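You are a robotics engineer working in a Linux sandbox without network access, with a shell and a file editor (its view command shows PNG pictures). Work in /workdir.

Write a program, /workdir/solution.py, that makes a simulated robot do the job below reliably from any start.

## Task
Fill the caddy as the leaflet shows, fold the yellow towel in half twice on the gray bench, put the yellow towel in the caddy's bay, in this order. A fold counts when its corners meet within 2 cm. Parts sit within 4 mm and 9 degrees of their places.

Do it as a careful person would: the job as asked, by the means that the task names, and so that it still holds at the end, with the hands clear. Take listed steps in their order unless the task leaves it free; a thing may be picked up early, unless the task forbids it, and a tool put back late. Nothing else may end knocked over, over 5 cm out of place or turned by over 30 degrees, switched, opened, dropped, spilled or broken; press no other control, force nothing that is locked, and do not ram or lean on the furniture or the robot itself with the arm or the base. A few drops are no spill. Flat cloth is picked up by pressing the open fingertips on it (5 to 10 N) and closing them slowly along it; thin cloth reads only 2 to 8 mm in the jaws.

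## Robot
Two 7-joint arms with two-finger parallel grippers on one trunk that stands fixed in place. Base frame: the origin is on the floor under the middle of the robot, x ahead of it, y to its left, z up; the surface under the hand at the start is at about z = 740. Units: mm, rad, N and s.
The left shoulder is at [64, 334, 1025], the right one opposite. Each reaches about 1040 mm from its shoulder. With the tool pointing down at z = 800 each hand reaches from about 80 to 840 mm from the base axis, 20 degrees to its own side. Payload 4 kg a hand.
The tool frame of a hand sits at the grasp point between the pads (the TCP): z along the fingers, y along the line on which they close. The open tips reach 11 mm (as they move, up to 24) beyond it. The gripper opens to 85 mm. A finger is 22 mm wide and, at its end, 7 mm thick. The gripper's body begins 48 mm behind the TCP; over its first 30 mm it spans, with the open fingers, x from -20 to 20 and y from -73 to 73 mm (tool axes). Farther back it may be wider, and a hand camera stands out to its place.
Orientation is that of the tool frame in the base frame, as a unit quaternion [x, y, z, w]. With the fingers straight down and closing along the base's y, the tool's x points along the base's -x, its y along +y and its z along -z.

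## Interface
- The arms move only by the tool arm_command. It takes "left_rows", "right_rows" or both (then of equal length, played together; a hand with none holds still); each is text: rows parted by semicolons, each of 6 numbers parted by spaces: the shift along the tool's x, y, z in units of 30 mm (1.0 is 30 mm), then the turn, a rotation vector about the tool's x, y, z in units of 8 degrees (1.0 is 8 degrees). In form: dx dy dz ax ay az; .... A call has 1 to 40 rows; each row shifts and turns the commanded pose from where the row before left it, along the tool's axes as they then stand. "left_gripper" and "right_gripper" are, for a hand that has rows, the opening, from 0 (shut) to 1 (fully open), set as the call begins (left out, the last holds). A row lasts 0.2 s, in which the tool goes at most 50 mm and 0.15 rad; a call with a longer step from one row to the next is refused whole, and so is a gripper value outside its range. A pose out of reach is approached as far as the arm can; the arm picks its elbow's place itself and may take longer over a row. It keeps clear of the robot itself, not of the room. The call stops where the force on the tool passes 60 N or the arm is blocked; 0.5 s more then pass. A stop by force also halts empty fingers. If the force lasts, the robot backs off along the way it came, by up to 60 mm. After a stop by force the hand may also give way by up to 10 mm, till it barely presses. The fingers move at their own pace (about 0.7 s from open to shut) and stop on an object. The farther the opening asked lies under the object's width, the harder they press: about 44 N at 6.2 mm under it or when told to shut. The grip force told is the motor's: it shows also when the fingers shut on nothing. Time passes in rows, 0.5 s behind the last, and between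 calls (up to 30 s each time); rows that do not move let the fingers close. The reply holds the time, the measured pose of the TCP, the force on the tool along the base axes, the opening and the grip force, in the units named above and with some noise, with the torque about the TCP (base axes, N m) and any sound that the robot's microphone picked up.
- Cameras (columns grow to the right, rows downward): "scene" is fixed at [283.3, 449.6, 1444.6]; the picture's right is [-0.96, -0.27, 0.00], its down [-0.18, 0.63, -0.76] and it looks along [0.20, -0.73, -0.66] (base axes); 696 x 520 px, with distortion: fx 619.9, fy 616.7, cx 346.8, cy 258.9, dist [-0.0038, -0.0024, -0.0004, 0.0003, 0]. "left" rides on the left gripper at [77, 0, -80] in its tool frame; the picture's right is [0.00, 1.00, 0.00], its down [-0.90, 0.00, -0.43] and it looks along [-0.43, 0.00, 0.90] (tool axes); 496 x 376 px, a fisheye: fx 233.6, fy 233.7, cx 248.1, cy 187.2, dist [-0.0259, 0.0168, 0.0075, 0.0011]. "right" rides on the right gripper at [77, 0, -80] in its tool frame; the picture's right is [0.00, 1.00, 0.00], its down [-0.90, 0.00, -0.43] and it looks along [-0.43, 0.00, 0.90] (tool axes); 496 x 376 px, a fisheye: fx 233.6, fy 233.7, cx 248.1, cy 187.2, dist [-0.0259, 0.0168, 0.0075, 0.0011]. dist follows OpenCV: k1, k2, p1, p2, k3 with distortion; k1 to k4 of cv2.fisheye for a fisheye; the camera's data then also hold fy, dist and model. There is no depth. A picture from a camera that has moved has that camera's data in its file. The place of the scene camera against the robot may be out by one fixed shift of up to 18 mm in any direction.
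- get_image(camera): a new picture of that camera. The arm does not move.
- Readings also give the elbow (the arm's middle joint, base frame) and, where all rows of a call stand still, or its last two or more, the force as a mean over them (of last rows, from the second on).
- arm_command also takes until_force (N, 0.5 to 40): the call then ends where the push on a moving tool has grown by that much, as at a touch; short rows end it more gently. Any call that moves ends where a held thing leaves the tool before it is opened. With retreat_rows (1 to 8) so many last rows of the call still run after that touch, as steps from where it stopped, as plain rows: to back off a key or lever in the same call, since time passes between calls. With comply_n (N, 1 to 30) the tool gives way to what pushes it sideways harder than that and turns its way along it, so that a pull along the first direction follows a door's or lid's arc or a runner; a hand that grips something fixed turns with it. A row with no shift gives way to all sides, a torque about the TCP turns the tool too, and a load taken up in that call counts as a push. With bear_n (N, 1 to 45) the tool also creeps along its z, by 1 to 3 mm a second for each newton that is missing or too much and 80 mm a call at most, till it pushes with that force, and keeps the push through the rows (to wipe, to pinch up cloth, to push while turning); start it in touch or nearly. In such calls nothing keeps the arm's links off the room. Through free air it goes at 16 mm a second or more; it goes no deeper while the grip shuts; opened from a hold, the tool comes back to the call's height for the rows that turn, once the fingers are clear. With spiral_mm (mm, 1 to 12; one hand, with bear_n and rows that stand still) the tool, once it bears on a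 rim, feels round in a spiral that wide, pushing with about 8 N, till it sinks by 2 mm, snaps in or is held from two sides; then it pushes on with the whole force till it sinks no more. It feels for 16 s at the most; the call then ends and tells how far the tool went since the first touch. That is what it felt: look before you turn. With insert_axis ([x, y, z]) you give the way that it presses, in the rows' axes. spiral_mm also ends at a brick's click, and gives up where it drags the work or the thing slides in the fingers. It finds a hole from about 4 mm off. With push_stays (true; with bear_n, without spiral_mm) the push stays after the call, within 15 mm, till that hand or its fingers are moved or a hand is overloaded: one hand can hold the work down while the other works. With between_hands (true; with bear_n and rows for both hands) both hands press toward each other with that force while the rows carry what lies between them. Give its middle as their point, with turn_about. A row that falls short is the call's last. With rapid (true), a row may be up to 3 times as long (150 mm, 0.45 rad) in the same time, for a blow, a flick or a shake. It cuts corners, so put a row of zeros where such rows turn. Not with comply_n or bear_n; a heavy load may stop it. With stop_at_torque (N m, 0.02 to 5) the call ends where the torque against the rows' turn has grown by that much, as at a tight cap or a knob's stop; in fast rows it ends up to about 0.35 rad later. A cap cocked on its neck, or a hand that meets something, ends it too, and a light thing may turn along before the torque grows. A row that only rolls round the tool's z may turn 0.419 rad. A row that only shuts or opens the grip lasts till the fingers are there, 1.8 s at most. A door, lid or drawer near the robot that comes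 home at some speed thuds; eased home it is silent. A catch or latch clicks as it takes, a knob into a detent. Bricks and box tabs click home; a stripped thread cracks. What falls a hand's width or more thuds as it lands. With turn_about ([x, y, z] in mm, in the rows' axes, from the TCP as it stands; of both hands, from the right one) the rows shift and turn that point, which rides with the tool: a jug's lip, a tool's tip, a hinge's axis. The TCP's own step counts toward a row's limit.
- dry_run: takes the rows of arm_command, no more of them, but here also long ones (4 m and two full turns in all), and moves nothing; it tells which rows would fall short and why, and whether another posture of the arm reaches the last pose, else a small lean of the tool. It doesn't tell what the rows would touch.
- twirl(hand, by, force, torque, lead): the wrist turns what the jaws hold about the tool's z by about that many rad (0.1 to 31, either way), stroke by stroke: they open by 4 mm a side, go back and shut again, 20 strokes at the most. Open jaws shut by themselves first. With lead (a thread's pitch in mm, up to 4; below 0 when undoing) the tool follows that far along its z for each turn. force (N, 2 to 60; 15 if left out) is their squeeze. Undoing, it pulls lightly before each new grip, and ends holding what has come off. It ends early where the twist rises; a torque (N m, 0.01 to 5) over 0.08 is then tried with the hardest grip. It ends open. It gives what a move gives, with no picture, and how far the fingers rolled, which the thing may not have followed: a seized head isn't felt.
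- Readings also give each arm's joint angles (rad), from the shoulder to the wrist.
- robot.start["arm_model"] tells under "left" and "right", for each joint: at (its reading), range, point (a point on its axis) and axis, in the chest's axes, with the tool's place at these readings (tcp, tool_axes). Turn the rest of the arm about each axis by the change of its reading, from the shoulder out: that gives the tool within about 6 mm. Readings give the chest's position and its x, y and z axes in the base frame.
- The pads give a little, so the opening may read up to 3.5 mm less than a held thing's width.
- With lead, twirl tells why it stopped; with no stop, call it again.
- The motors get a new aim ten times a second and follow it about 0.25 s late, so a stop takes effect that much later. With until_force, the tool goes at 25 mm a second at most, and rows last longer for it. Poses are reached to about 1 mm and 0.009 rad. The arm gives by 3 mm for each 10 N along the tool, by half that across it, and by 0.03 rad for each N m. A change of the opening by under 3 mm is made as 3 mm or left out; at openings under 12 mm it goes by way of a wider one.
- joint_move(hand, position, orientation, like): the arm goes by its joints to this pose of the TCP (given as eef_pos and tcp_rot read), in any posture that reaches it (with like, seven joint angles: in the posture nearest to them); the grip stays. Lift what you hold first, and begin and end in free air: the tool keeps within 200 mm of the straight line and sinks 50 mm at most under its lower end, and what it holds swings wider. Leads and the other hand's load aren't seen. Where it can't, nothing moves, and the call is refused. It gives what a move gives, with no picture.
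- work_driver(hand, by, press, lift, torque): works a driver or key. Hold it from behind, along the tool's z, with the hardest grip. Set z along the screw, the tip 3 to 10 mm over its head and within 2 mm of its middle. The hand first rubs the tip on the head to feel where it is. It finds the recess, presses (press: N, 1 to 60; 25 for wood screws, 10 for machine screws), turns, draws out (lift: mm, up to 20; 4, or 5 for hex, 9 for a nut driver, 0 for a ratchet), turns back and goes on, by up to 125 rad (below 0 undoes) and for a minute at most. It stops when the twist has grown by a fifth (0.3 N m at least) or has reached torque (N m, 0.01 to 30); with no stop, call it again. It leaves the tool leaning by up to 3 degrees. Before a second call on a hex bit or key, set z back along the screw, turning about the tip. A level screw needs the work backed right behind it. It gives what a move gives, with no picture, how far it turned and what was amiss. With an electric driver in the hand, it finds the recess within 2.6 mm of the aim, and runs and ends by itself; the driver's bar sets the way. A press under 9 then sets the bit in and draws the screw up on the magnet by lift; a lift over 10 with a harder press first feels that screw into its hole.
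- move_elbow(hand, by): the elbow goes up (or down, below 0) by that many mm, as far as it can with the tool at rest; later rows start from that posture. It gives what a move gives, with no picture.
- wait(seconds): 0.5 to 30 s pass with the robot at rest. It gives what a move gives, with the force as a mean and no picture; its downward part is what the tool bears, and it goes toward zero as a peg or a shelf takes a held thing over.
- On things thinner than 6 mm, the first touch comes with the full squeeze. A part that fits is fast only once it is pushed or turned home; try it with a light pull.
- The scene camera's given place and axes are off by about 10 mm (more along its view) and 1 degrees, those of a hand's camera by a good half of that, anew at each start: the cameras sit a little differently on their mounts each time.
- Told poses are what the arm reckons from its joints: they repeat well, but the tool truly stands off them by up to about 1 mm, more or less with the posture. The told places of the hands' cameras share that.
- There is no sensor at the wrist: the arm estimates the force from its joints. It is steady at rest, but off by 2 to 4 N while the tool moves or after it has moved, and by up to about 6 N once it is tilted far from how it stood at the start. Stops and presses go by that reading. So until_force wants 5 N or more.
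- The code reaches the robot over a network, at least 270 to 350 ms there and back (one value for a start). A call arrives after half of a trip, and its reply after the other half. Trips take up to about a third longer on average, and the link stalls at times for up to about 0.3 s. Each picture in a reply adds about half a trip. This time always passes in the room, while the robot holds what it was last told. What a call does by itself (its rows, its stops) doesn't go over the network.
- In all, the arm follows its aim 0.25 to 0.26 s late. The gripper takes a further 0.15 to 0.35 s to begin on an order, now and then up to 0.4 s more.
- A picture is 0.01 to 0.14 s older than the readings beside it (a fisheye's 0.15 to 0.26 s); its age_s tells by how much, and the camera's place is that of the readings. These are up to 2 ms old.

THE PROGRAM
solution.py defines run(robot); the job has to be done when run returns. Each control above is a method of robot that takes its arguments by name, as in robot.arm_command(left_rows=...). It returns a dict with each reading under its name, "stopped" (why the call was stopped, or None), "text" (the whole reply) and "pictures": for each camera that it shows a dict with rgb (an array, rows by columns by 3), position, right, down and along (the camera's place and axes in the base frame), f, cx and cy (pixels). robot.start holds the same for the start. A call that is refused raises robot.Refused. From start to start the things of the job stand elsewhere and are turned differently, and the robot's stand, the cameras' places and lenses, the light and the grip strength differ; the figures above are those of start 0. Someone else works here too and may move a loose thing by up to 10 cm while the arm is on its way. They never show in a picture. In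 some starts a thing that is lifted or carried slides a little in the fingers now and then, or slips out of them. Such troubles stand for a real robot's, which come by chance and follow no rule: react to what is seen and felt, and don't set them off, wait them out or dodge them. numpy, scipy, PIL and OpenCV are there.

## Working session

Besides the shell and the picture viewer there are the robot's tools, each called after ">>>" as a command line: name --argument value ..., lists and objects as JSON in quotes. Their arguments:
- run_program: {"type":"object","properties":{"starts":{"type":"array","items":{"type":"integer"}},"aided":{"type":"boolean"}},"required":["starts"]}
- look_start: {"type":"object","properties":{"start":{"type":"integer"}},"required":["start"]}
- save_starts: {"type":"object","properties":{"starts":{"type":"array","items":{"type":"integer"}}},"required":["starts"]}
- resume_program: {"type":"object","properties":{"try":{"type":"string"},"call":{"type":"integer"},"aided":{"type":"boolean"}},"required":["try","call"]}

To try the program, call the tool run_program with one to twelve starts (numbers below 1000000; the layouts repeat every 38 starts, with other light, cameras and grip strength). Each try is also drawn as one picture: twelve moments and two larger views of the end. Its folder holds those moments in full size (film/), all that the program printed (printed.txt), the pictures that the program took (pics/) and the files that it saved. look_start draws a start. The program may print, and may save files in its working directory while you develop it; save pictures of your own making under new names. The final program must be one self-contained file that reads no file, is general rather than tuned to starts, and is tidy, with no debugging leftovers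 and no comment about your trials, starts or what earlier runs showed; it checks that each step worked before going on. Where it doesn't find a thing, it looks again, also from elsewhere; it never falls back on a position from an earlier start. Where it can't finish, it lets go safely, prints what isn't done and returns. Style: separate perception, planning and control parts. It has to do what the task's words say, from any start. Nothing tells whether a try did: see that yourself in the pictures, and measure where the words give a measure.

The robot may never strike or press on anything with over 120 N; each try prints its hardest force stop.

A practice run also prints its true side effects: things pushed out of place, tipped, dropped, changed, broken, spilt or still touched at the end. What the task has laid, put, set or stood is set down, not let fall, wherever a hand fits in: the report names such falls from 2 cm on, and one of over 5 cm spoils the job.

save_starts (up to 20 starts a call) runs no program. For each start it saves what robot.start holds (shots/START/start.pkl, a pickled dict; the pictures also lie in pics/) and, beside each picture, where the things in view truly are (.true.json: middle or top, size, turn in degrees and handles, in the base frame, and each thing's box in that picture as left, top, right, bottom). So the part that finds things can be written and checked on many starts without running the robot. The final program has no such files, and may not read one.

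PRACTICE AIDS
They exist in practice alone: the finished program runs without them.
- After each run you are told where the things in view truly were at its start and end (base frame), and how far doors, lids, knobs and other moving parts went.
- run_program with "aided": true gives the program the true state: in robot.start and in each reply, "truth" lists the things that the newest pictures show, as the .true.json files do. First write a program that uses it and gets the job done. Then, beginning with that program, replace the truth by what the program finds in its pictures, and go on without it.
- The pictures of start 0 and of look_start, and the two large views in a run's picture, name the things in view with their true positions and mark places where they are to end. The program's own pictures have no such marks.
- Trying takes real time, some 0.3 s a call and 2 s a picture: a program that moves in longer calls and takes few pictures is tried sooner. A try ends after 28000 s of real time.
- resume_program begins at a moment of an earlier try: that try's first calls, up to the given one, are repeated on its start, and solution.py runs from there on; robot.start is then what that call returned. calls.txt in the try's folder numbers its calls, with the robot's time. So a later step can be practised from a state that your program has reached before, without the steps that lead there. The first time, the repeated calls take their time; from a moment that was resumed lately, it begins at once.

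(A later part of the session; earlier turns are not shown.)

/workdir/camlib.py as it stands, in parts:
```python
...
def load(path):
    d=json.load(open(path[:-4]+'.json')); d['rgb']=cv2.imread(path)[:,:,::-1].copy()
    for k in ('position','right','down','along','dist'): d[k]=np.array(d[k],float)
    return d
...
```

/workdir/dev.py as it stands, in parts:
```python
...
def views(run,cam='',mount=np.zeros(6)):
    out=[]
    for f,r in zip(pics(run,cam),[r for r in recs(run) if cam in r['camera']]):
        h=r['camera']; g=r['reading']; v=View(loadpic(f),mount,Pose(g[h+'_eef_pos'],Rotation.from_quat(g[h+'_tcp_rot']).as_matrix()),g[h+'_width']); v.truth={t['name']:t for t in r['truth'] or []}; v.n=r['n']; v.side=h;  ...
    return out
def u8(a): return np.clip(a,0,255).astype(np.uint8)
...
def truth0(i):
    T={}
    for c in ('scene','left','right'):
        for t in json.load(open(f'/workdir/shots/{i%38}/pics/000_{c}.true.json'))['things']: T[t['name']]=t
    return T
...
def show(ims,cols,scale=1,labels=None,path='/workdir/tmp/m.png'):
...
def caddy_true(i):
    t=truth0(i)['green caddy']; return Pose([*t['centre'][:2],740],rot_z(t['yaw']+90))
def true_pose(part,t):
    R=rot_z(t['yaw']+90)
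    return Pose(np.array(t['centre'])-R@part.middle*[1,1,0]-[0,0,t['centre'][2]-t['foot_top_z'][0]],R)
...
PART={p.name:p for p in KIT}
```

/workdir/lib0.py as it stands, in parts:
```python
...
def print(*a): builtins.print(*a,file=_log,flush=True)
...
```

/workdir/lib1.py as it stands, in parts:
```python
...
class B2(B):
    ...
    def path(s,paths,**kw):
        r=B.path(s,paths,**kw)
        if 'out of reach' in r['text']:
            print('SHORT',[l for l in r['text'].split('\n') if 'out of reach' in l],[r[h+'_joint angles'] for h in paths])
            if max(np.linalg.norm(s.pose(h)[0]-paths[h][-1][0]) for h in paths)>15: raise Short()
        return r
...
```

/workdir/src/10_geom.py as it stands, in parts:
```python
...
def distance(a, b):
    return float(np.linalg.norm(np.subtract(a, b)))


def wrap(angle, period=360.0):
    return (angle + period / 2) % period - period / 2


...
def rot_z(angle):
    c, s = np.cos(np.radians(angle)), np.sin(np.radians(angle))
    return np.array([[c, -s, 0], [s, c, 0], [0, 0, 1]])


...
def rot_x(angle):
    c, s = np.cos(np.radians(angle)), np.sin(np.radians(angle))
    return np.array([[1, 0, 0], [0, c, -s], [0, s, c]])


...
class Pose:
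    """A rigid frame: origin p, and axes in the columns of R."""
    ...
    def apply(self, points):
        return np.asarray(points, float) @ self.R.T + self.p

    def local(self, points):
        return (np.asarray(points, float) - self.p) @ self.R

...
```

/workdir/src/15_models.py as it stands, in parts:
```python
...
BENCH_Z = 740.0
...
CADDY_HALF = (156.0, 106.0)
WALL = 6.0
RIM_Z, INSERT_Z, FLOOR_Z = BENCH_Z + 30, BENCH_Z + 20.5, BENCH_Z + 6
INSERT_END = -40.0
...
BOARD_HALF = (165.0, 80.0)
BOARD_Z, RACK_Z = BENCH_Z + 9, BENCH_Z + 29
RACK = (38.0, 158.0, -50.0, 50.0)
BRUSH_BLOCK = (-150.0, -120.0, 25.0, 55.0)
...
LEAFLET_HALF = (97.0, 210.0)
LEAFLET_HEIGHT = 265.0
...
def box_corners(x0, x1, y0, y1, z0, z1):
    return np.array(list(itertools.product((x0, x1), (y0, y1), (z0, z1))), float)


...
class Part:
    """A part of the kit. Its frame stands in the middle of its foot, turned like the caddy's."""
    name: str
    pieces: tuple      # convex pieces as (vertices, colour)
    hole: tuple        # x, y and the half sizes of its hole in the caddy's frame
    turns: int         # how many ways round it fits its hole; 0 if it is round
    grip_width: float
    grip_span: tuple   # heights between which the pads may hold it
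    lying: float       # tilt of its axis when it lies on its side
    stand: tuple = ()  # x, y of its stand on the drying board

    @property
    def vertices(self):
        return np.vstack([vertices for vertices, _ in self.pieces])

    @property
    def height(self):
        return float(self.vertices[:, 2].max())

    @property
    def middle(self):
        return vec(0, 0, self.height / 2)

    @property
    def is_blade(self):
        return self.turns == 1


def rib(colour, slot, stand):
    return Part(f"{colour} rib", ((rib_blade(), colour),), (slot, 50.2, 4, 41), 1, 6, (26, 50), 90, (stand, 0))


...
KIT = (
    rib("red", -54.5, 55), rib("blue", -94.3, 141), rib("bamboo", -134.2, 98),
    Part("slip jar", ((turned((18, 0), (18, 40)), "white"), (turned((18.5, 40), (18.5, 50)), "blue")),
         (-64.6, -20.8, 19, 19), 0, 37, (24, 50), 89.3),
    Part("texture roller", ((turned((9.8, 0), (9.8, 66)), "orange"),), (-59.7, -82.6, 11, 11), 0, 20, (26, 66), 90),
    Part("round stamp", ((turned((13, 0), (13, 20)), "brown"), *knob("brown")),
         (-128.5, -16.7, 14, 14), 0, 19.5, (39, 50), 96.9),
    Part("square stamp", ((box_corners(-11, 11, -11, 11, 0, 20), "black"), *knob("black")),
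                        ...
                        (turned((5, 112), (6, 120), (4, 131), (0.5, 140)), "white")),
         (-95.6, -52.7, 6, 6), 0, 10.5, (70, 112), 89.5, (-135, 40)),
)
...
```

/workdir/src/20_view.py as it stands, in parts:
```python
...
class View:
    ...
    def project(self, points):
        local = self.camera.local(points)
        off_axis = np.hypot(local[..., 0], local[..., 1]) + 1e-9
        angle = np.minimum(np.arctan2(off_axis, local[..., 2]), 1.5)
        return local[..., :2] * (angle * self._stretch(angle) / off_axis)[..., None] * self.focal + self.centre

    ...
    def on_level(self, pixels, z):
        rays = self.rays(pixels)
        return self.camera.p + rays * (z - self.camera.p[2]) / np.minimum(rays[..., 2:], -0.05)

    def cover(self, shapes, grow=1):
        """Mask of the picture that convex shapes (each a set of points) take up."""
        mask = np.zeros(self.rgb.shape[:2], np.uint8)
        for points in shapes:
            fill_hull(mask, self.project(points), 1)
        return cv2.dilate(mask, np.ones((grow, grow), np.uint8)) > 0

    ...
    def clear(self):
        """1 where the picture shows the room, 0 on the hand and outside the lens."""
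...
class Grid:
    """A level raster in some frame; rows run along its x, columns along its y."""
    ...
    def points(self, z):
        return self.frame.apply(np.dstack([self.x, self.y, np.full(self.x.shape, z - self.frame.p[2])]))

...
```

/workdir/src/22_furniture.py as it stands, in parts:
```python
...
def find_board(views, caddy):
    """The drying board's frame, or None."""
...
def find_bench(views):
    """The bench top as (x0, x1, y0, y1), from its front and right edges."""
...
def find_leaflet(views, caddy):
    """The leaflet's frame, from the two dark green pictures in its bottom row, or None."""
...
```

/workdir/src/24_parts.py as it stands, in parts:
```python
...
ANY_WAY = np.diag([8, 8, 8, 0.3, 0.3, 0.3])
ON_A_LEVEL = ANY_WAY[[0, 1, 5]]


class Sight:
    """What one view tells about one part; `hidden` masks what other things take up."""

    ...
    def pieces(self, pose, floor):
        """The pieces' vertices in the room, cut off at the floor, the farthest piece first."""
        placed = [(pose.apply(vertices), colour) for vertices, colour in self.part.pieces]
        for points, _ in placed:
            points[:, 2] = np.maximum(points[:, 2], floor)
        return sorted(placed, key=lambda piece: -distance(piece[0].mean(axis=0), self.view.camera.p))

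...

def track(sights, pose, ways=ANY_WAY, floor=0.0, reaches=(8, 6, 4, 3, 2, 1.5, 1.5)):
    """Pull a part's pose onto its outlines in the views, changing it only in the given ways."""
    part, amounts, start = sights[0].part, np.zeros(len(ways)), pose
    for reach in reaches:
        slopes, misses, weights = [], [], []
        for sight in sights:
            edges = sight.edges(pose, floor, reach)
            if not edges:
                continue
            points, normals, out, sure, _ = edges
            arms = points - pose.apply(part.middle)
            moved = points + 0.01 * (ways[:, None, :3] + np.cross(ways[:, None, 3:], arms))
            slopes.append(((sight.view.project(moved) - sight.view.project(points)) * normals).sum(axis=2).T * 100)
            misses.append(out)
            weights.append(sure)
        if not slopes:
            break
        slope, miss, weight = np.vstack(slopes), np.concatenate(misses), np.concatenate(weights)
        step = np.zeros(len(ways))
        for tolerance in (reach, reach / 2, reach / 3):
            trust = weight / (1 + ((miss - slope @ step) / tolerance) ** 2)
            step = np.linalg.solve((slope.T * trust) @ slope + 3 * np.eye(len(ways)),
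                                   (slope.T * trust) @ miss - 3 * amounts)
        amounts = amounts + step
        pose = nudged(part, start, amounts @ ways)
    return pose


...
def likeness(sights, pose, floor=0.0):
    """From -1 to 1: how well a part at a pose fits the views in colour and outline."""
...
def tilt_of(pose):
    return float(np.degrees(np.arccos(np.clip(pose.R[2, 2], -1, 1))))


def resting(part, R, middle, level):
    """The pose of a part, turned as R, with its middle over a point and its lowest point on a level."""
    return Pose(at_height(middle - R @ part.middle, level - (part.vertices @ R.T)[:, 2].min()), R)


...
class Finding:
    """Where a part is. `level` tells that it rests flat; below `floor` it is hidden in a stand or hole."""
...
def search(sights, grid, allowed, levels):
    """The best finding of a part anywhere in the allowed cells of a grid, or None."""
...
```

```bash
cd /workdir; cat exp/data1.py; cat tmp/t4.py; cat tmp/t_fur.py; cat lg.sh; ls runs | head -80; cat shots/0/pics/000_scene.true.json | head -c 3000
```

```text
def run(robot):
    spy = Spy(robot); rig = Rig(spy); L, R = rig.left, rig.right
    L.travel(Pose([420, 260, 1080], hand_down(-30)))
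    for x, y in ((380, -650), (660, -650), (660, -350), (380, -350)):
        R.travel(for_cam([x, y, 1130], hand_down(10, 10 if x > 500 else 0))); R.look()
    c = spy.at('green caddy'); yaw = spy.truth['green caddy']['yaw'] + 90
    I = c - 96 * heading(yaw)
    for f, l, h in ((0, 0, 1090), (-90, 0, 990), (-45, 20, 990), (0, 0, 930), (50, -20, 990), (90, 0, 990)):
        Rm = hand_down(f, l); cam = at_height(I, h) - (h - 770) * np.tan(np.radians(l - 8)) * heading(f)
        P = for_cam(cam, Rm)
        if R.reach.ease([P]) < 0: log('skip', f, l); continue
        R.travel(P, settle=2); R.look()
    b = spy.at('gray bench')
    R.travel(for_cam([b[0] - 60, b[1], 1060], hand_down(0, 50))); R.look()
    if START == 0:
        R.travel(Pose([520, -150, 900], hand_down(0)))
        L.travel(for_cam([520, 120, 1000], hand_down(-90, 95))); L.look()
        R.travel(Pose([520, -150, 900], hand_down(-90))); L.look()
        R.set_opening(20); L.look()
        R.travel(Pose([520, -150, 900], hand_down(90))); L.look()
        for w in (0, 20, 37, 55, 85):
            R.set_opening(w); R.look()
import sys,time; sys.path.insert(0,'/workdir')
from dev import *
M=pickle.load(open('tmp/mounts.pkl','rb'))
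for st in map(int,sys.argv[1:]):
    m,cp,cR=M[st]; C=Pose(cp,cR); vs=views(f'011_start{st}','right',m)[:4]; T=truth0(st)
    B=find_board(vs,C); be=find_bench(vs); out=[]; known={}
    def levels(p):
        q=B.local(p); return [740,749] if abs(q[0])<170 and abs(q[1])<85 else [740]
    grid=Grid(be[0],be[0]+620,be[2],be[2]+750,3.0); P=grid.points(740)
    allowed=(np.abs(C.local(P)[...,:2])>CADDY_HALF).any(-1)
    t0=time.time()
    for part in KIT:
        if part.stand: known[part]=B@Pose([*part.stand,9])
    for part in KIT:
        ss=[Sight(v,part,v.cover([p.apply(q.vertices) for q,p in known.items() if q is not part],3)) for v in vs]
        if part.stand:
            p=track(ss,known[part],ON_A_LEVEL,RACK_Z); f=Finding(p,likeness(ss,p,RACK_Z),True)
        else: f=search(ss,grid,allowed,levels)
        t=T[part.name]
        if f is None: out.append(part.name+' NONE'); continue
        known[part]=f.pose; e=f.pose.apply(part.middle)-t['centre']
        out.append(f"{part.name.split()[0 if 'slip' not in part.name else 1][:3]}{e[:2] if abs(e[2])<1.5 else e} {f.likeness:.2f}"+('' if f.level else ' FREE')+(f" T{tilt_of(f.pose):.0f}/{t['tilt']}" if t['tilt'] or tilt_of(f.pose)>1 else '')+(f" y{wrap(f.pose.yaw-t['yaw']-90,90):.1f}" if part.turns and not t['tilt'] else ''))
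    print(st,f'{time.time()-t0:.1f}s',' | '.join(out))
import sys; sys.path.insert(0,'/workdir')
from dev import *
import time
M={}
for st in (0,2,4,8,9,13,18,21,26,29,30,31):
    vs=views(f'011_start{st}','right'); T={k:t for v in vs for k,t in v.truth.items()}; t0=time.time()
    C=find_caddy(vs[:4]); Ct=caddy_true(st); e=lambda a,b:np.r_[(a.p-b.p)[:2],wrap(a.yaw-b.yaw)]
    t1=time.time()
    full=calibrate(vs[4:10],C,KIT,np.zeros(6)); 
    for v in vs: v.set_mount(np.zeros(6))
    t2=time.time(); r=calibrate([vs[k] for k in (4,5,7,9)],C,KIT,np.zeros(6)); t3=time.time()
    if r is None or full is None: print(st,'calib fail',full is None,r is None); continue
    M[st]=full[0]
    for v in vs: v.set_mount(r[0])
    B=find_board(vs[:4],r[1]); tb=T['drying board']; Bt=Pose(tb['centre'],rot_z(tb['yaw']+90))
    be=find_bench(vs[:4]); b=T['gray bench']['top']; L=find_leaflet(vs[:4],r[1]); tl=T['throwing kit leaflet']
    print(st,'coarse',e(C,Ct),'fine',e(r[1],Ct),'dm',r[0][:3]-full[0][:3],'board',e(B,Bt),'bench',np.array([be[0]-b[0]+390,be[2]-b[1]+690]),'leaf',L and e(L,Pose(tl['centre'],rot_z(tl['yaw']+90))),'t',np.diff([t0,t1,t2,t3,time.time()]))
pickle.dump(M,open('tmp/mounts.pkl','wb'))
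#!/bin/bash
# brief log
grep -v '^ [lr] t\|^    \|^jm' runs/$1/log.txt | cut -c1-${2:-150}
003_start0
004_start0
004_start11
004_start7
005_start0
005_start11
005_start7
006_start0
006_start11
006_start7
007_start0
007_start11
007_start7
008_start0
008_start11
008_start14
008_start7
009_start7
010_start7
011_start0
011_start13
011_start18
011_start2
011_start21
011_start26
011_start29
011_start30
011_start31
011_start4
011_start8
011_start9
012_start29
013_start29
014_start11
{"time_s": 0.0, "things": [{"name": "green caddy", "centre": [531.0, -200.0, 755.0], "size": [212.0, 312.0, 30.0], "yaw": -89.0, "tilt": 0, "foot_top_z": [740.0, 770.0], "box": [189, 241, 415, 378]}, {"name": "bamboo rib", "centre": [602.0, -442.0, 776.0], "size": [80.0, 6.0, 55.0], "yaw": -92.0, "tilt": 0, "foot_top_z": [749.0, 804.0], "box": [302, 187, 320, 222]}, {"name": "blue rib", "centre": [645.0, -443.0, 776.0], "size": [80.0, 6.0, 55.0], "yaw": -92.0, "tilt": 0, "foot_top_z": [749.0, 804.0], "box": [280, 183, 299, 218]}, {"name": "red rib", "centre": [559.0, -440.0, 776.0], "size": [80.0, 6.0, 55.0], "yaw": -92.0, "tilt": 0, "foot_top_z": [749.0, 804.0], "box": [324, 192, 340, 226]}, {"name": "slip jar", "centre": [326.0, -307.0, 765.0], "size": [37.0, 37.0, 50.0], "yaw": -103.0, "tilt": 0, "foot_top_z": [740.0, 790.0], "box": [432, 261, 458, 296]}, {"name": "texture roller", "centre": [591.0, -332.0, 765.0], "size": [20.0, 20.0, 66.0], "yaw": 53.0, "tilt": 59, "foot_top_z": [737.0, 793.0], "box": [286, 235, 309, 250]}, {"name": "round stamp", "centre": [414.0, -411.0, 775.0], "size": [26.0, 26.0, 52.0], "yaw": -64.0, "tilt": 0, "foot_top_z": [749.0, 801.0], "box": [401, 214, 412, 243]}, {"name": "square stamp", "centre": [420.0, -358.0, 775.0], "size": [22.0, 22.0, 52.0], "yaw": -173.0, "tilt":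 0, "foot_top_z": [749.0, 801.0], "box": [388, 239, 402, 261]}, {"name": "slip brush", "centre": [371.0, -392.0, 819.0], "size": [12.0, 12.0, 140.0], "yaw": -92.0, "tilt": 0, "foot_top_z": [749.0, 889.0], "box": [424, 185, 436, 244]}, {"name": "yellow towel", "centre": [590.0, 35.0, 759.0], "corners": [[517.0, -13.0, 764.0], [636.0, -60.0, 741.0], [706.0, 59.0, 741.0], [504.0, 102.0, 760.0]], "top_z": 795.0, "own_corners": [[549.0, 31.0, 741.0], [504.0, 102.0, 760.0], [660.0, 35.0, 741.0], [636.0, -60.0, 741.0]], "lies_open": 0.27, "box": [127, 359, 278, 468]}, {"name": "gray bench", "top": [685.0, -120.0, 740.0], "size": [1380.0, 780.0], "yaw": -90.0}, {"name": "caddy's bay", "top": [586.0, -199.0, 746.0], "size": [198.0, 188.0], "yaw": -89.0}, {"name": "drying board", "centre": [504.0, -437.0, 754.0], "size": [160.0, 330.0, 29.0], "yaw": -92.0, "tilt": 0, "foot_top_z": [740.0, 769.0], "box": [263, 187, 454, 270]}]}
```

View /workdir/start0/pics/000_scene.png

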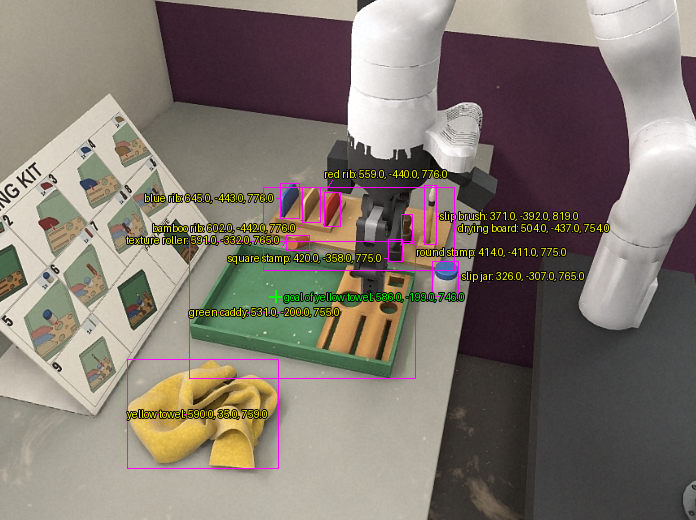

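```bash
cd /workdir; cat > tmp/lf.py <<'E'
import sys; sys.path.insert(0,'/workdir')
from dev import *
vs=views('011_start4','right'); v=vs[10]
show([v.rgb[40:300,60:440]],1,2.6)
E
python3 tmp/lf.py; cat runs/014_start11/log.txt | head -60; cat exp/prof.py | head -50
```

```text
  #1 arm_c t4.1 r3 l[ 520.5 -157.7  885.2] F[ 3.7 -3.9 -3. ] w85.3 q[-0.8  1.6 -1.4  0.7  2.9]  
  #2 arm_c t9.7 r7 r[ 443.  -600.3 1050.2] F[ 1.3 -0.2 -0.3] w85.3 q[ 0.5  1.4 -0.2  1.4  0.8]  
#3 img right
  #4 arm_c t12.9 r12 r[ 348.1 -349.6  871.4] F[ 1.2  0.9 -0.2] w60.5 q[ 0.2  2.3 -0.1  0.6  0.2] {'right_gripper': 0.71} 
#5 img right
  #6 arm_c t15.4 r15 r[ 349.8 -350.6  781.7] F[0.1 1.4 1.4] w60.5 q[ 0.1  2.4 -0.2  0.3  0.3]  
#7 img right
  #8 arm_c t17.8 r18 r[ 349.9 -350.5  782. ] F[-0.1  1.4  1.7] w0.0 q[ 0.1  2.4 -0.2  0.3  0.3] {'right_gripper': 0.0} 
#9 img right
  #10 arm_c t20.9 r22 r[ 349.4 -350.9 1000.7] F[ 1.2 -0.4  0.4] w0.0 q[ 0.2  2.  -0.   1.1  0.1]  
#11 img right
  #12 arm_c t24.9 r27 r[ 519.7 -229.9  960.6] F[ 0.6  0.1 -0.6] w0.0 q[ 0.4  1.6 -0.2  1.2 -1.6]  
#13 img left
  #14 arm_c t28.9 r32 r[ 519.4 -229.8  962.4] F[ 0.9  1.8 -0.5] w0.0 q[ 0.   1.6 -0.   1.1 -0.2]  
#15 img left
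  #16 arm_c t32.2 r37 r[ 348.5 -349.4  812.1] F[-0.7  0.3  0.9] w0.0 q[ 0.1  2.3 -0.1  0.4  0.1]  
  #17 arm_c t34.4 r39 r[ 349.4 -349.5  780.3] F[0.3 1.9 0.8] w0.0 q[ 0.   2.4 -0.1  0.3  0.2] {'until_force': 8} 
  #18 arm_c t36.0 r40 r[ 349.6 -349.5  780.5] F[0.3 1.9 0.8] w59.5 q[ 0.   2.4 -0.1  0.3  0.2] {'right_gripper': 0.71} 
  #19 arm_c t38.0 r42 r[ 348.1 -349.3  999.7] F[ 1.3  1.2 -0.6] w59.5 q[0.1 2.  0.  1.1 0.1]  
  #20 arm_c t41.0 r44 r[ 519.4 -613.   886.4] F[0.8 1.7 0.7] w44.9 q[ 0.3  1.4 -0.2  1.1  0.7] {'right_gripper': 0.53} 
#21 img right
  #22 arm_c t43.4 r48 r[ 518.4 -611.2  796. ] F[ 1.3 -0.5  0.9] w44.9 q[ 0.2  1.5 -0.2  0.8  0.7]  
#23 img right
  #24 arm_c t45.8 r50 r[ 518.5 -611.3  796.3] F[ 1.3 -0.5  1. ] w20.1 q[ 0.2  1.5 -0.2  0.8  0.7] {'right_gripper': 0.0} 
#25 img right
  #26 arm_c t48.6 r55 r[ 520.  -612.2 1000. ] F[1.4 0.4 0.5] w20.1 q[ 0.3  1.2 -0.2  1.4  0.7]  
#27 img right
  #28 arm_c t52.6 r61 r[ 519.9 -229.2  975.7] F[0.7 0.4 0.3] w20.1 q[ 0.5  1.5 -0.2  1.2 -1.6]  
#29 img left
  #30 arm_c t56.7 r67 r[ 520.  -231.7  975.7] F[ 1.3 -0.6 -0.7] w20.1 q[ 0.2  1.5 -0.1  1.2 -0.1]  
#31 img left
  #32 arm_c t60.5 r73 r[ 518.6 -611.5  827.3] F[ 0.5  0.2 -0.7] w20.1 q[ 0.3  1.5 -0.2  0.9  0.7]  
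  #33 arm_c t62.8 r76 r[ 519.  -611.9  796.1] F[1.1 1.9 2.4] w20.1 q[ 0.2  1.5 -0.2  0.9  0.7] {'until_force': 8} 
  #34 arm_c t64.2 r77 r[ 518.8 -611.9  795. ] F[1.6 1.7 0. ] w45.6 q[ 0.2  1.5 -0.2  0.8  0.7] {'right_gripper': 0.53} 
  #35 arm_c t66.2 r78 r[ 521.1 -612.8 1000.3] F[0.9 1.6 1.7] w45.6 q[ 0.3  1.2 -0.2  1.4  0.7]  
  #36 arm_c t68.2 r81 r[ 596.3 -618.4  873. ] F[-0.1  0.7  0.6] w45.6 q[ 0.3  1.1 -0.2  1.2  0.6] {'right_gripper': 0.53} 
#37 img right
  #38 arm_c t70.7 r83 r[ 596.7 -619.   783.7] F[ 0.4  2.1 -0.2] w45.6 q[ 0.2  1.2 -0.2  1.   0.6]  
#39 img right
  #40 arm_c t72.7 r86 r[ 597.  -619.2  784.7] F[-0.6  2.3  1.5] w19.7 q[ 0.2  1.2 -0.2  1.   0.6] {'right_gripper': 0.0} 
#41 img right
  #42 arm_c t75.7 r91 r[ 596.9 -617.8  999.6] F[-0.1  1.2  0.9] w19.7 q[ 0.3  0.9 -0.2  1.5  0.6]  
#43 img right
  #44 arm_c t79.8 r98 r[ 520.2 -229.2  963.3] F[1.8 0.4 0.4] w19.7 q[ 0.6  1.6 -0.3  1.2 -1.5]  
#45 img left
  #46 arm_c t83.8 r106 r[ 520.2 -231.   964.9] F[ 0.2  2.  -0.2] w19.7 q[ 0.2  1.5 -0.1  1.2 -0.1]  
#47 img left
  #48 arm_c t87.9 r113 r[ 597.9 -618.   813.5] F[ 2.2 -1.1 -0.5] w19.7 q[ 0.3  1.2 -0.2  1.1  0.6]  
  #49 arm_c t90.1 r116 r[ 597.6 -618.4  784.7] F[0.7 0.8 4.6] w19.7 q[ 0.3  1.2 -0.3  1.   0.7] {'until_force': 8} 
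  #50 arm_c t91.7 r118 r[ 597.4 -618.4  782.7] F[0.6 1.7 1.3] w45.6 q[ 0.3  1.2 -0.3  1.   0.7] {'right_gripper': 0.53} 
  #51 arm_c t93.8 r121 r[ 596.5 -619.5 1000.8] F[ 2.2  0.4 -0.6] w45.6 q[ 0.3  0.8 -0.2  1.5  0.6]  
  #52 arm_c t96.2 r124 r[ 493.8 -481.7  882.1] F[1.1 0.3 0.9] w45.6 q[ 0.3  1.7 -0.2  0.9  0.4] {'right_gripper': 0.53} 
#53 img right
  #54 arm_c t98.7 r128 r[ 494.7 -481.3  792.6] F[-1.   1.6  0.4] w45.6 q[ 0.2  1.8 -0.2  0.7  0.4]  
#55 img right
  #56 arm_c t100.7 r132 r[ 494.8 -481.3  793. ] F[-1.1  1.7  0.6] w19.7 q[ 0.2  1.8 -0.2  0.7  0.4] {'right_gripper': 0.0} 
#57 img right
  #58 arm_c t103.5 r137 r[ 492.8 -480.9 1001. ] F[1.6 0.4 0.3] w19.7 q[ 0.3  1.5 -0.1  1.2  0.3]  
#59 img right
  #60 arm_c t107.4 r144 r[ 519.3 -229.5  963.4] F[ 1.4  0.5 -0.3] w19.7 q[ 0.6  1.6 -0.3  1.2 -1.5]  
def run(robot):
    spy = Spy(robot); rig = Rig(spy); L, R = rig.left, rig.right
    S = vec(520, -230, 960)
    L.travel(for_cam(S + [0, 150, 5], hand_down(-90, 88)))
    R.travel(for_cam([520, -600, 1130], hand_down(0))); R.look()
    for name, f, w, h in (('slip jar', 0, 60, 42), ('texture roller', 0, 45, 56), ('round stamp', 0, 45, 44), ('square stamp', -8, 45, 44), ('slip brush', 0, 40, 105)):
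        t = spy.truth[name]; p = at_height(t['centre'], t['foot_top_z'][0] + h); G = Pose(p, hand_down(f))
        R.travel(G.at_height(1000), G.backed(90), opening=w); R.look()
        R.move(G, step=25, settle=2); R.look()
        R.set_opening(0); R.look()
        R.move(G.at_height(1000), step=30); R.look()
        R.travel(Pose(S + [0, 0, h - 40], hand_down(-90)), settle=2); L.look()
        R.travel(Pose(S + [0, 0, h - 40], hand_down(0)), settle=2); L.look()
        R.travel(G.at_height(1000), G.backed(30)); R.move(G.backed(-1), step=10, until_force=8)
        R.set_opening(w); R.move(G.at_height(1000))
```

View /workdir/tmp/m.png

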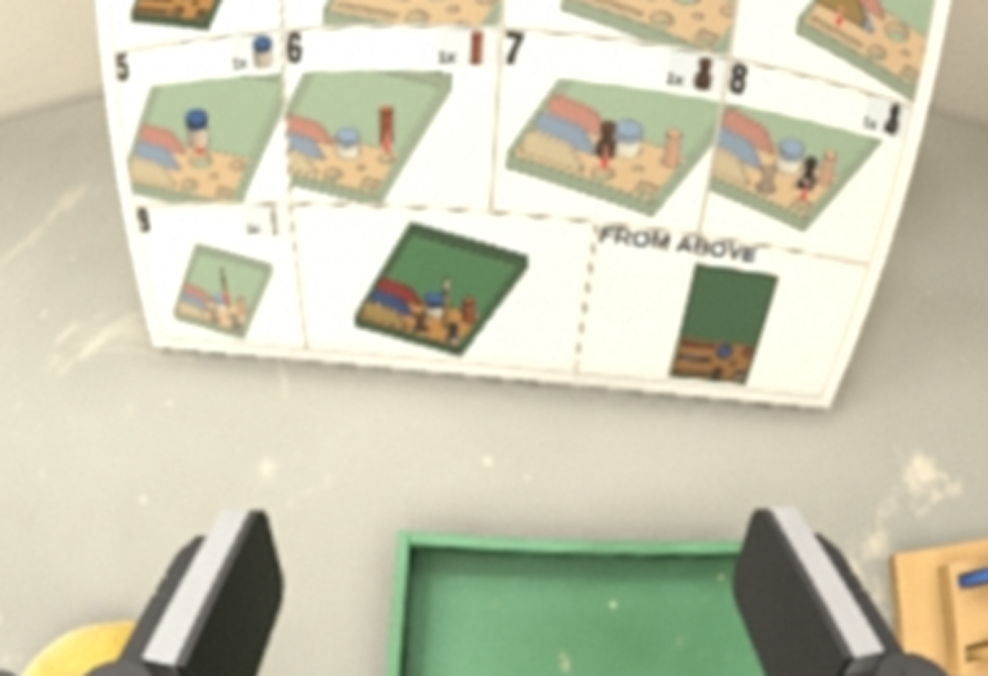

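```bash
cd /workdir; cat > tmp/st.py <<'E'
import sys; sys.path.insert(0,'/workdir')
from dev import *
rows=[]
for i in range(38):
    T=truth0(i); b=T['gray bench']['top']; C=caddy_true(i); tb=T['drying board']; B=Pose([*tb['centre'][:2],740],rot_z(tb['yaw']+90))
    loose=[T[n]['centre'] for n in ('slip jar','texture roller','round stamp','square stamp') if n in T]
    a=np.array(loose); st=[B.local(T[p.name]['centre'])[:2] for p in KIT if p.stand and p.name in T]
    s=pickle.load(open(f'shots/{i}/start.pkl','rb'))
    print(i,'bench',b[0]-390,b[1]-690,'front',(a[:,0]-b[0]+390).min(),(a[:,0]-b[0]+390).max(),'right',(a[:,1]-b[1]+690).min(),(a[:,1]-b[1]+690).max(),'caddy',C.p[:2],round(C.yaw),'B',B.p[:2],round(B.yaw),'dev',np.abs(np.array(st)-[p.stand for p in KIT if p.stand and p.name in T]).max().round(1),'tw',np.array(T['yellow towel']['centre'][:2]))
E
python3 tmp/st.py
```

```text
0 bench 295.0 -810.0 front 31.0 296.0 right 399.0 503.0 caddy [ 531. -200.] 1 B [ 504. -437.] -2 dev 1.6 tw [590.  35.]
1 bench 245.0 -910.0 front 43.0 468.0 right 309.0 446.0 caddy [ 492. -258.] 10 B [ 444. -529.] 0 dev 1.0 tw [488. -94.]
2 bench 245.0 -960.0 front 68.0 185.0 right 232.0 430.0 caddy [ 509. -322.] -3 B [ 430. -601.] -1 dev 0.5 tw [471. -54.]
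3 bench 345.0 -810.0 front 9.0 290.0 right 236.0 499.0 caddy [ 558. -109.] -17 B [ 547. -425.] 1 dev 1.4 tw [668.  41.]
4 bench 195.0 -810.0 front 6.0 415.0 right 252.0 377.0 caddy [ 421. -172.] -3 B [ 395. -430.] 0 dev 0.0 tw [418.  70.]
5 bench 245.0 -960.0 front 40.0 435.0 right 231.0 448.0 caddy [ 455. -274.] 8 B [ 445. -580.] 0 dev 0.0 tw [522. -87.]
6 bench 245.0 -910.0 front 108.0 425.0 right 219.0 475.0 caddy [ 516. -273.] -3 B [ 460. -512.] 1 dev 0.5 tw [454.  -5.]
7 bench 345.0 -860.0 front 151.0 440.0 right 230.0 484.0 caddy [ 610. -217.] 6 B [ 525. -459.] 3 dev 1.1 tw [596.  51.]
8 bench 395.0 -960.0 front 45.0 222.0 right 235.0 525.0 caddy [ 664. -323.] -6 B [ 604. -574.] -5 dev 1.6 tw [696. -34.]
9 bench 295.0 -910.0 front 82.0 255.0 right 162.0 516.0 caddy [ 516. -207.] 10 B [ 508. -514.] -1 dev 0.7 tw [600. -42.]
10 bench 395.0 -860.0 front 57.0 425.0 right 249.0 407.0 caddy [ 598. -179.] 0 B [ 609. -465.] 3 dev 1.1 tw [616.  -7.]
11 bench 345.0 -860.0 front 4.0 252.0 right 241.0 510.0 caddy [ 601. -213.] -3 B [ 545. -480.] 0 dev 0.0 tw [555.  72.]
12 bench 245.0 -910.0 front 173.0 461.0 right 240.0 476.0 caddy [ 459. -243.] -11 B [ 439. -521.] 0 dev 1.0 tw [547. -18.]
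13 bench 195.0 -860.0 front 103.0 256.0 right 223.0 376.0 caddy [ 468. -142.] -6 B [ 409. -464.] 3 dev 0.6 tw [404.  46.]
14 bench 295.0 -860.0 front 29.0 164.0 right 283.0 414.0 caddy [ 550. -224.] -2 B [ 482. -505.] 1 dev 0.6 tw [493.  76.]
15 bench 295.0 -960.0 front 87.0 422.0 right 219.0 366.0 caddy [ 515. -375.] 0 B [ 495. -580.] 0 dev 0.0 tw [511. -98.]
16 bench 395.0 -860.0 front 49.0 454.0 right 269.0 462.0 caddy [ 627. -218.] 7 B [ 600. -466.] 0 dev 0.0 tw [647.  61.]
17 bench 345.0 -910.0 front 29.0 396.0 right 167.0 351.0 caddy [ 594. -255.] -2 B [ 534. -517.] 0 dev 0.0 tw [558. -28.]
18 bench 345.0 -960.0 front 77.0 272.0 right 238.0 414.0 caddy [ 623. -326.] -9 B [ 551. -578.] -4 dev 0.9 tw [ 584. -125.]
19 bench 245.0 -960.0 front 15.0 283.0 right 206.0 512.0 caddy [ 445. -270.] 8 B [ 457. -579.] 3 dev 1.4 tw [535.  -9.]
20 bench 195.0 -960.0 front 148.0 408.0 right 203.0 351.0 caddy [ 454. -315.] 12 B [ 395. -580.] 0 dev 0.0 tw [486. -85.]Traceback (most recent call last):
  File "/workdir/tmp/st.py", line 5, in <module>
    T=truth0(i); b=T['gray bench']['top']; C=caddy_true(i); tb=T['drying board']; B=Pose([*tb['centre'][:2],740],rot_z(tb['yaw']+90))
                   ~^^^^^^^^^^^^^^
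KeyError: 'gray bench'
```

```bash
cd /workdir; python3 - <<'E'
import re
s=open('src/15_models.py').read()
s=s.replace("    grip_span: tuple   # heights between which the pads may hold it\n","    grip_heights: tuple\n")
s=s.replace("""    @property
    def is_blade(self):
        return self.turns == 1
""","""    @property
    def is_blade(self):
        return self.turns == 1

    @property
    def is_reversible(self):
        return len(self.pieces) == 1 and not self.turns

    def shapes(self, pose):
        return [pose.apply(vertices) for vertices, _ in self.pieces]
""")
s=s.replace("1, 6, (26, 50), 90,","1, 6, (37,), 90,")
s=s.replace("0, 37, (24, 50), 89.3)","0, 37, (34, 41), 89.3)")
s=s.replace("0, 20, (26, 66), 90)","0, 20, (44, 54), 90)")
s=s.replace("19.5, (39, 50)","19.5, (39, 44)")
s=s.replace("10.5, (70, 112)","10.5, (88, 96)")
open('src/15_models.py','w').write(s)
E
cat > src/26_scene.py <<'E'
# ============================================================================
# Perception: what is known about the things on the bench
# ============================================================================

LIKELY = 0.4  # least likeness at which a part counts as seen


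class Scene:
    """The places of the furniture, the parts and the towel, kept up to date from views."""

    def __init__(self, bench, caddy, board, leaflet):
        self.bench, self.caddy, self.board, self.leaflet = bench, caddy, board, leaflet
        self.parts = {}
        self.towel = np.zeros((0, 3))

    def hole(self, part):
        return self.caddy @ Pose([*part.hole[:2], FLOOR_Z - BENCH_Z])

    def stand(self, part):
        return self.board @ Pose([*part.stand, BOARD_Z - BENCH_Z])

    def on_bench(self, points, margin=0.0):
        x0, x1, y0, y1 = self.bench
        x, y = points[..., 0], points[..., 1]
        return (x > x0 + margin) & (x < x1 - margin) & (y > y0 + margin) & (y < y1 - margin)

    def levels(self, point):
        """Heights of the flat tops on which a thing at this point may rest."""
        in_caddy, on_board = self.caddy.local(point)[:2], self.board.local(point)[:2]
        if (np.abs(in_caddy) < CADDY_HALF).all():
            return [INSERT_Z] if in_caddy[0] < INSERT_END else [FLOOR_Z]
        return [BENCH_Z, BOARD_Z] if (np.abs(on_board) < np.add(BOARD_HALF, 5)).all() else [BENCH_Z]

    def is_seated(self, part):
        if part not in self.parts:
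            return False
        pose, hole = self.parts[part].pose, self.hole(part)
        if part.is_reversible and tilt_of(pose) > 90:
            pose = reversed_pose(part, pose)
        turn = abs(wrap(pose.yaw - hole.yaw, 360 / part.turns)) if part.turns else 0.0
        return distance(pose.p, hole.p) < 4.5 and max(tilt_of(pose), turn) < 9

    def furniture(self):
        """Convex shapes of everything but the parts, the towel and the bench."""
        x, y = CADDY_HALF
        caddy = [(-x, x, -y, y, FLOOR_Z), (-x, INSERT_END, -y, y, INSERT_Z), (-x, WALL - x, -y, y, RIM_Z),
                 (x - WALL, x, -y, y, RIM_Z), (-x, x, -y, WALL - y, RIM_Z), (-x, x, y - WALL, y, RIM_Z)]
        x, y = BOARD_HALF
        board = [(-x, x, -y, y, BOARD_Z), (*RACK, RACK_Z), (*BRUSH_BLOCK, RACK_Z)]
        return [frame.apply(box_corners(*box[:4], 0, box[4] - BENCH_Z))
                for frame, boxes in ((self.caddy, caddy), (self.board, board)) for box in boxes] + self.leaflet_steps()

    def leaflet_steps(self):
        x, y = np.add(LEAFLET_HALF, 10)
        return [self.leaflet.apply(box_corners(x * (2 * s - 1), x, -y, y, 0, (s + 0.06) * LEAFLET_HEIGHT))
                for s in np.arange(0, 1, 0.06)]

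    def part_shapes(self, without=None):
        return [shape for part, found in self.parts.items() if part is not without for shape in part.shapes(found.pose)]

    def sights(self, part, views, near=None):
        """The views' sights of a part. Other parts hide it; with `near`, only those in front of that point."""
        sights = []
        for view in views:
            shapes = self.part_shapes(without=part)
            if near is not None:
                depth = distance(near, view.camera.p) + 10
                shapes = [shape for shape in shapes if distance(shape.mean(axis=0), view.camera.p) < depth]
            sights.append(Sight(view, part, view.cover(shapes, 3)))
        return sights

    def confirm(self, part, views, fine=False):
        """Renew a part's place if the views show it about where it was."""
        old = self.parts[part]
        sights = self.sights(part, views, old.pose.apply(part.middle))
        ways = ON_A_LEVEL if old.level else 0.4 * ANY_WAY
        options = [track(sights, old.pose, ways * 0.3, old.floor, FINE)]
        if not fine:
            options.append(track(sights, old.pose, ways, old.floor))
        scores = [likeness(sights, pose, old.floor) - 0.03 * k for k, pose in enumerate(options)]
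        if max(scores) < LIKELY:
            return False
        self.parts[part] = Finding(options[int(np.argmax(scores))], max(scores), old.level, old.floor)
        return True

    def seek(self, part, views, around=None, radius=0.0):
        """Search the views for a part, anywhere or round a point, and note its place if it is there."""
        self.parts.pop(part, None)
        x0, _, y0, _ = self.bench
        grid = Grid(x0 - 10, x0 + 640, y0, y0 + 1100, 3.0)
        allowed = np.abs(self.leaflet.local(grid.points(BENCH_Z))[..., :2]) > LEAFLET_HALF
        allowed = allowed.any(axis=-1)
        if around is not None:
            allowed &= np.hypot(grid.x - around[0], grid.y - around[1]) < radius
        sights = self.sights(part, views)
        for sight in sights:
            self.discount_surroundings(sight)
        found = search(sights, grid, allowed, self.levels)
        if found is not None and found.likeness > LIKELY:
            self.parts[part] = found
        return part in self.parts

    def discount_surroundings(self, sight):
        """Keep the dark floor, the leaflet's pictures and the insert's holes from passing for a part."""
        view = sight.view
        pixels = np.dstack(np.indices(view.clear.shape)[::-1])
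        beyond = ~self.on_bench(view.on_level(pixels, BENCH_Z), 4)
        leaflet = view.cover(self.leaflet_steps())
        holes = view.cover([self.caddy.apply(box_corners(x - a, x + a, y - b, y + b, 20, 21))
                            for x, y, a, b in (part.hole for part in KIT)])
        for colour, evidence in sight.evidence.items():
            doubtful = leaflet | beyond | holes if colour in ("black", "brown") else leaflet
            evidence[doubtful] = np.minimum(evidence[doubtful], 0.15)

    def check_stands(self, views):
        """Note the parts that stand in the drying board, each helping to place the board for the next."""
        for part in KIT:
            if part.stand and part not in self.parts:
                self.parts[part] = Finding(self.stand(part), 0.0, True, RACK_Z)
                if not self.confirm(part, views, fine=part.pieces[0][1] == "bamboo" and part.is_blade):
                    del self.parts[part]


E
python3 - <<'E'
s=open('/workdir/src/24_parts.py').read()
s=s.replace("ON_A_LEVEL = ANY_WAY[[0, 1, 5]]\n","ON_A_LEVEL = ANY_WAY[[0, 1, 5]]\n\n# How far (px) edges are sought in each round of tracking.\nCOARSE, FINE = (8, 6, 4, 3, 2, 1.5, 1.5), (2.5, 2.5, 2, 1.5, 1.5)\n")
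s=s.replace("reaches=(8, 6, 4, 3, 2, 1.5, 1.5)):","reaches=COARSE):")
s=s.replace('''def resting(part''','''def reversed_pose(part, pose):
    """The pose of the part with its ends swapped."""
    return pose @ Pose([0, 0, part.height], rot_x(180))


def resting(part''')
open('/workdir/src/24_parts.py','w').write(s)
E
cat > tmp/t5.py <<'E'
import sys,time; sys.path.insert(0,'/workdir')
from dev import *
M=pickle.load(open('tmp/mounts.pkl','rb')); out_sc={}
for st in map(int,sys.argv[1:]):
    m,cp,cR=M[st]; C=Pose(cp,cR); vs=views(f'011_start{st}','right',m)[:4]; T=truth0(st)
    t0=time.time(); tl=T['throwing kit leaflet'] if 'throwing kit leaflet' in T else None
    L=find_leaflet(vs,C)
    be=find_bench(vs)
    if L is None: L=Pose([be[0]+570,be[2]+690,740])
    sc=Scene(be,C,find_board(vs,C),L); out=[]
    sc.check_stands(vs)
    for part in KIT:
        if part not in sc.parts: sc.seek(part,vs)
        t=T[part.name]; f=sc.parts.get(part)
        if f is None: out.append(part.name+' NONE'); continue
        e=f.pose.apply(part.middle)-t['centre']
        out.append(f"{part.name.split()[0 if 'slip' not in part.name else 1][:3]}{e[:2] if abs(e[2])<1.5 else e} {f.likeness:.2f}"+('' if f.level else ' FREE')+(f" T{tilt_of(f.pose):.0f}/{t['tilt']}" if t['tilt'] or tilt_of(f.pose)>1 else '')+(f" y{wrap(f.pose.yaw-t['yaw']-90,90):.1f}" if part.turns and not t['tilt'] else ''))
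    print(st,f'{time.time()-t0:.1f}s',' | '.join(out))
E
python3 -c "
import pickle; M=pickle.load(open('/workdir/tmp/mounts.pkl','rb')); print(M[0])"; (python3 tmp/t5.py 0 2 4 8 9 13 > tmp/o1.txt 2>&1 &  python3 tmp/t5.py 18 21 26 29 30 31 > tmp/o2.txt 2>&1; wait); cat tmp/o1.txt tmp/o2.txt
```

```text
(array([  0.13918556,   2.73401089, -11.71018905,   0.01902155,
        -0.48802931,  -0.08585989]), array([ 530.80158645, -199.38690804,  740.        ]), array([[ 0.9998072 , -0.01963582,  0.        ],
       [ 0.01963582,  0.9998072 ,  0.        ],
       [ 0.        ,  0.        ,  1.        ]]))
0 6.1s red[1.  0.2] 0.66 y-0.2 | blu[ 0.4 -0.3] 0.72 y-0.5 | bamboo rib NONE | jar[0.4 0.3] 0.63 | tex[ 0.3 -0.1 -1.7] 0.74 FREE T122/59 | rou[0.4 0.4] 0.57 | square stamp NONE | slip brush NONE
2 6.0s red[ 0.5 -0.3] 0.69 y-0.0 | blu[ 1.2 -0.3] 0.81 y0.4 | bamboo rib NONE | jar[0.5 0.5] 0.63 | tex[ 0.7 -0.4] 0.67 T90/90 | rou[ 0.4 -0.5] 0.59 | squ[ 0.6 -0.7] 0.61 y1.5 | slip brush NONE
4 6.0s red[-0.3  0. ] 0.59 y-0.3 | blu[ 0.8 -0.3] 0.70 y0.7 | bamboo rib NONE | jar[0.3 1. ] 0.63 | tex[-0.   0.4] 0.70 | rou[-0.2  0.7] 0.49 | squ[0.1 1. ] 0.60 y-1.0 | slip brush NONE
8 5.8s red[ 0.6 -1.7] 0.62 y-0.5 | blu[-0.3 -1.5] 0.71 y0.3 | bamboo rib NONE | jar[ 0.8 -1.6 -1.8] 0.68 FREE | tex[ 0.8 -0.9] 0.68 | rou[ 0.4 -1.4] 0.63 | squ[-0.1 -0.8] 0.59 y-0.5 | slip brush NONE
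9 5.7s red[0.9 0.8] 0.72 y-0.6 | blu[ 0.4 -0.4] 0.74 y-0.4 | bam[ 0.8 -0.8] 0.41 y-0.5 | jar[1.  1.8] 0.64 T89/89 | tex[ 0.  -0.9] 0.55 T90/90 | rou[ 0.3 -0.2] 0.72 | squ[0.9 0.3] 0.49 y0.6 | slip brush NONE
13 5.8s red[ 1.1 -0.1] 0.70 y-0.1 | blu[ 1.4 -0.4] 0.75 y-0.0 | bamboo rib NONE | jar[0.8 0.8] 0.79 | tex[0.9 0.2] 0.74 | rou[ 1.2 -0.1] 0.56 | squ[ 0.8 -0. ] 0.65 y0.1 | slip brush NONE
18 6.1s red[-0.8 -0.8] 0.68 y1.0 | blu[-1.3 -2.2] 0.74 y0.9 | bamboo rib NONE | jar[-0.4 -0.6] 0.76 | tex[-1.  -1.2] 0.77 | rou[-0.7 -1.7] 0.68 T97/96 | squ[-1.3 -1.2] 0.45 y-0.8 | slip brush NONE
21 4.8s red[ 0.8 -0.2] 0.63 y-0.3 | blu[ 0.8 -0.3] 0.67 y-0.2 | bamboo rib NONE | jar[ 0.7 -0. ] 0.62 | tex[1.  0.2] 0.68 | rou[0.9 0.2] 0.57 | squ[ 1.3 -0.1] 0.58 y0.4 | bru[0.7 0. ] 0.43
26 6.0s red[ 0.4 -0.5] 0.65 y0.4 | blu[ 0.2 -0.2] 0.78 y-0.2 | bamboo rib NONE | jar[ 0.3 -0.2] 0.73 | tex[-0.2  0. ] 0.70 | rou[-0.2 -0.1] 0.70 | square stamp NONE | slip brush NONE
29 4.0s red[ 0.3 -1.3] 0.68 y0.4 | blu[ 0.2 -2.2] 0.75 y0.4 | bam[ 0.3 -2. ] 0.41 y0.2 | jar[ 0.5 -0.4] 0.75 | tex[-0.  -1.3] 0.70 | rou[ 0.  -1.5] 0.71 | squ[ 0.1 -1.2] 0.75 y-0.6 | bru[-0.2 -0.7] 0.47
30 6.0s red[ 1.2 -0.1] 0.68 y0.5 | blu[ 0.6 -0. ] 0.77 y-0.0 | bamboo rib NONE | jar[0.7 1.3] 0.72 | tex[ 0.4 -0.2] 0.64 | rou[1.  0.6] 0.67 | square stamp NONE | bru[0.8 0.8] 0.40
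31 5.8s red[-0.  -1.4] 0.65 y-0.2 | blu[ 0.7 -0.9] 0.80 y0.7 | bamboo rib NONE | jar[0.  0.3] 0.62 T89/89 | tex[ 0.5 -0.1] 0.68 | rou[ 0.9 -0.6] 0.66 | square stamp NONE | slip brush NONE
```

```bash
cd /workdir; cat > tmp/t6.py <<'E'
import sys,time; sys.path.insert(0,'/workdir')
from dev import *
M=pickle.load(open('tmp/mounts.pkl','rb')); ims=[]; lab=[]
for name,sts in (('bamboo rib',(0,8)),('slip brush',(0,8)),('square stamp',(0,26,30,31))):
  for st in sts:
    m,cp,cR=M[st]; vs=views(f'011_start{st}','right',m)[:4]; T=truth0(st); p=PART[name]; P=true_pose(p,T[name])
    for v in vs:
        c=np.round(v.project(P.apply(p.middle))).astype(int); h=45 if 'brush' in name else 30; k=132/(2*h)
        ims.append(cv2.warpAffine(u8(v.rgb),np.float32([[k,0,(h-c[0])*k],[0,k,(h-c[1])*k]]),(132,132),flags=cv2.INTER_CUBIC)); lab.append(st)
show(ims,8,1.1,lab)
E
python3 tmp/t6.py
```

```text
(no output)
```

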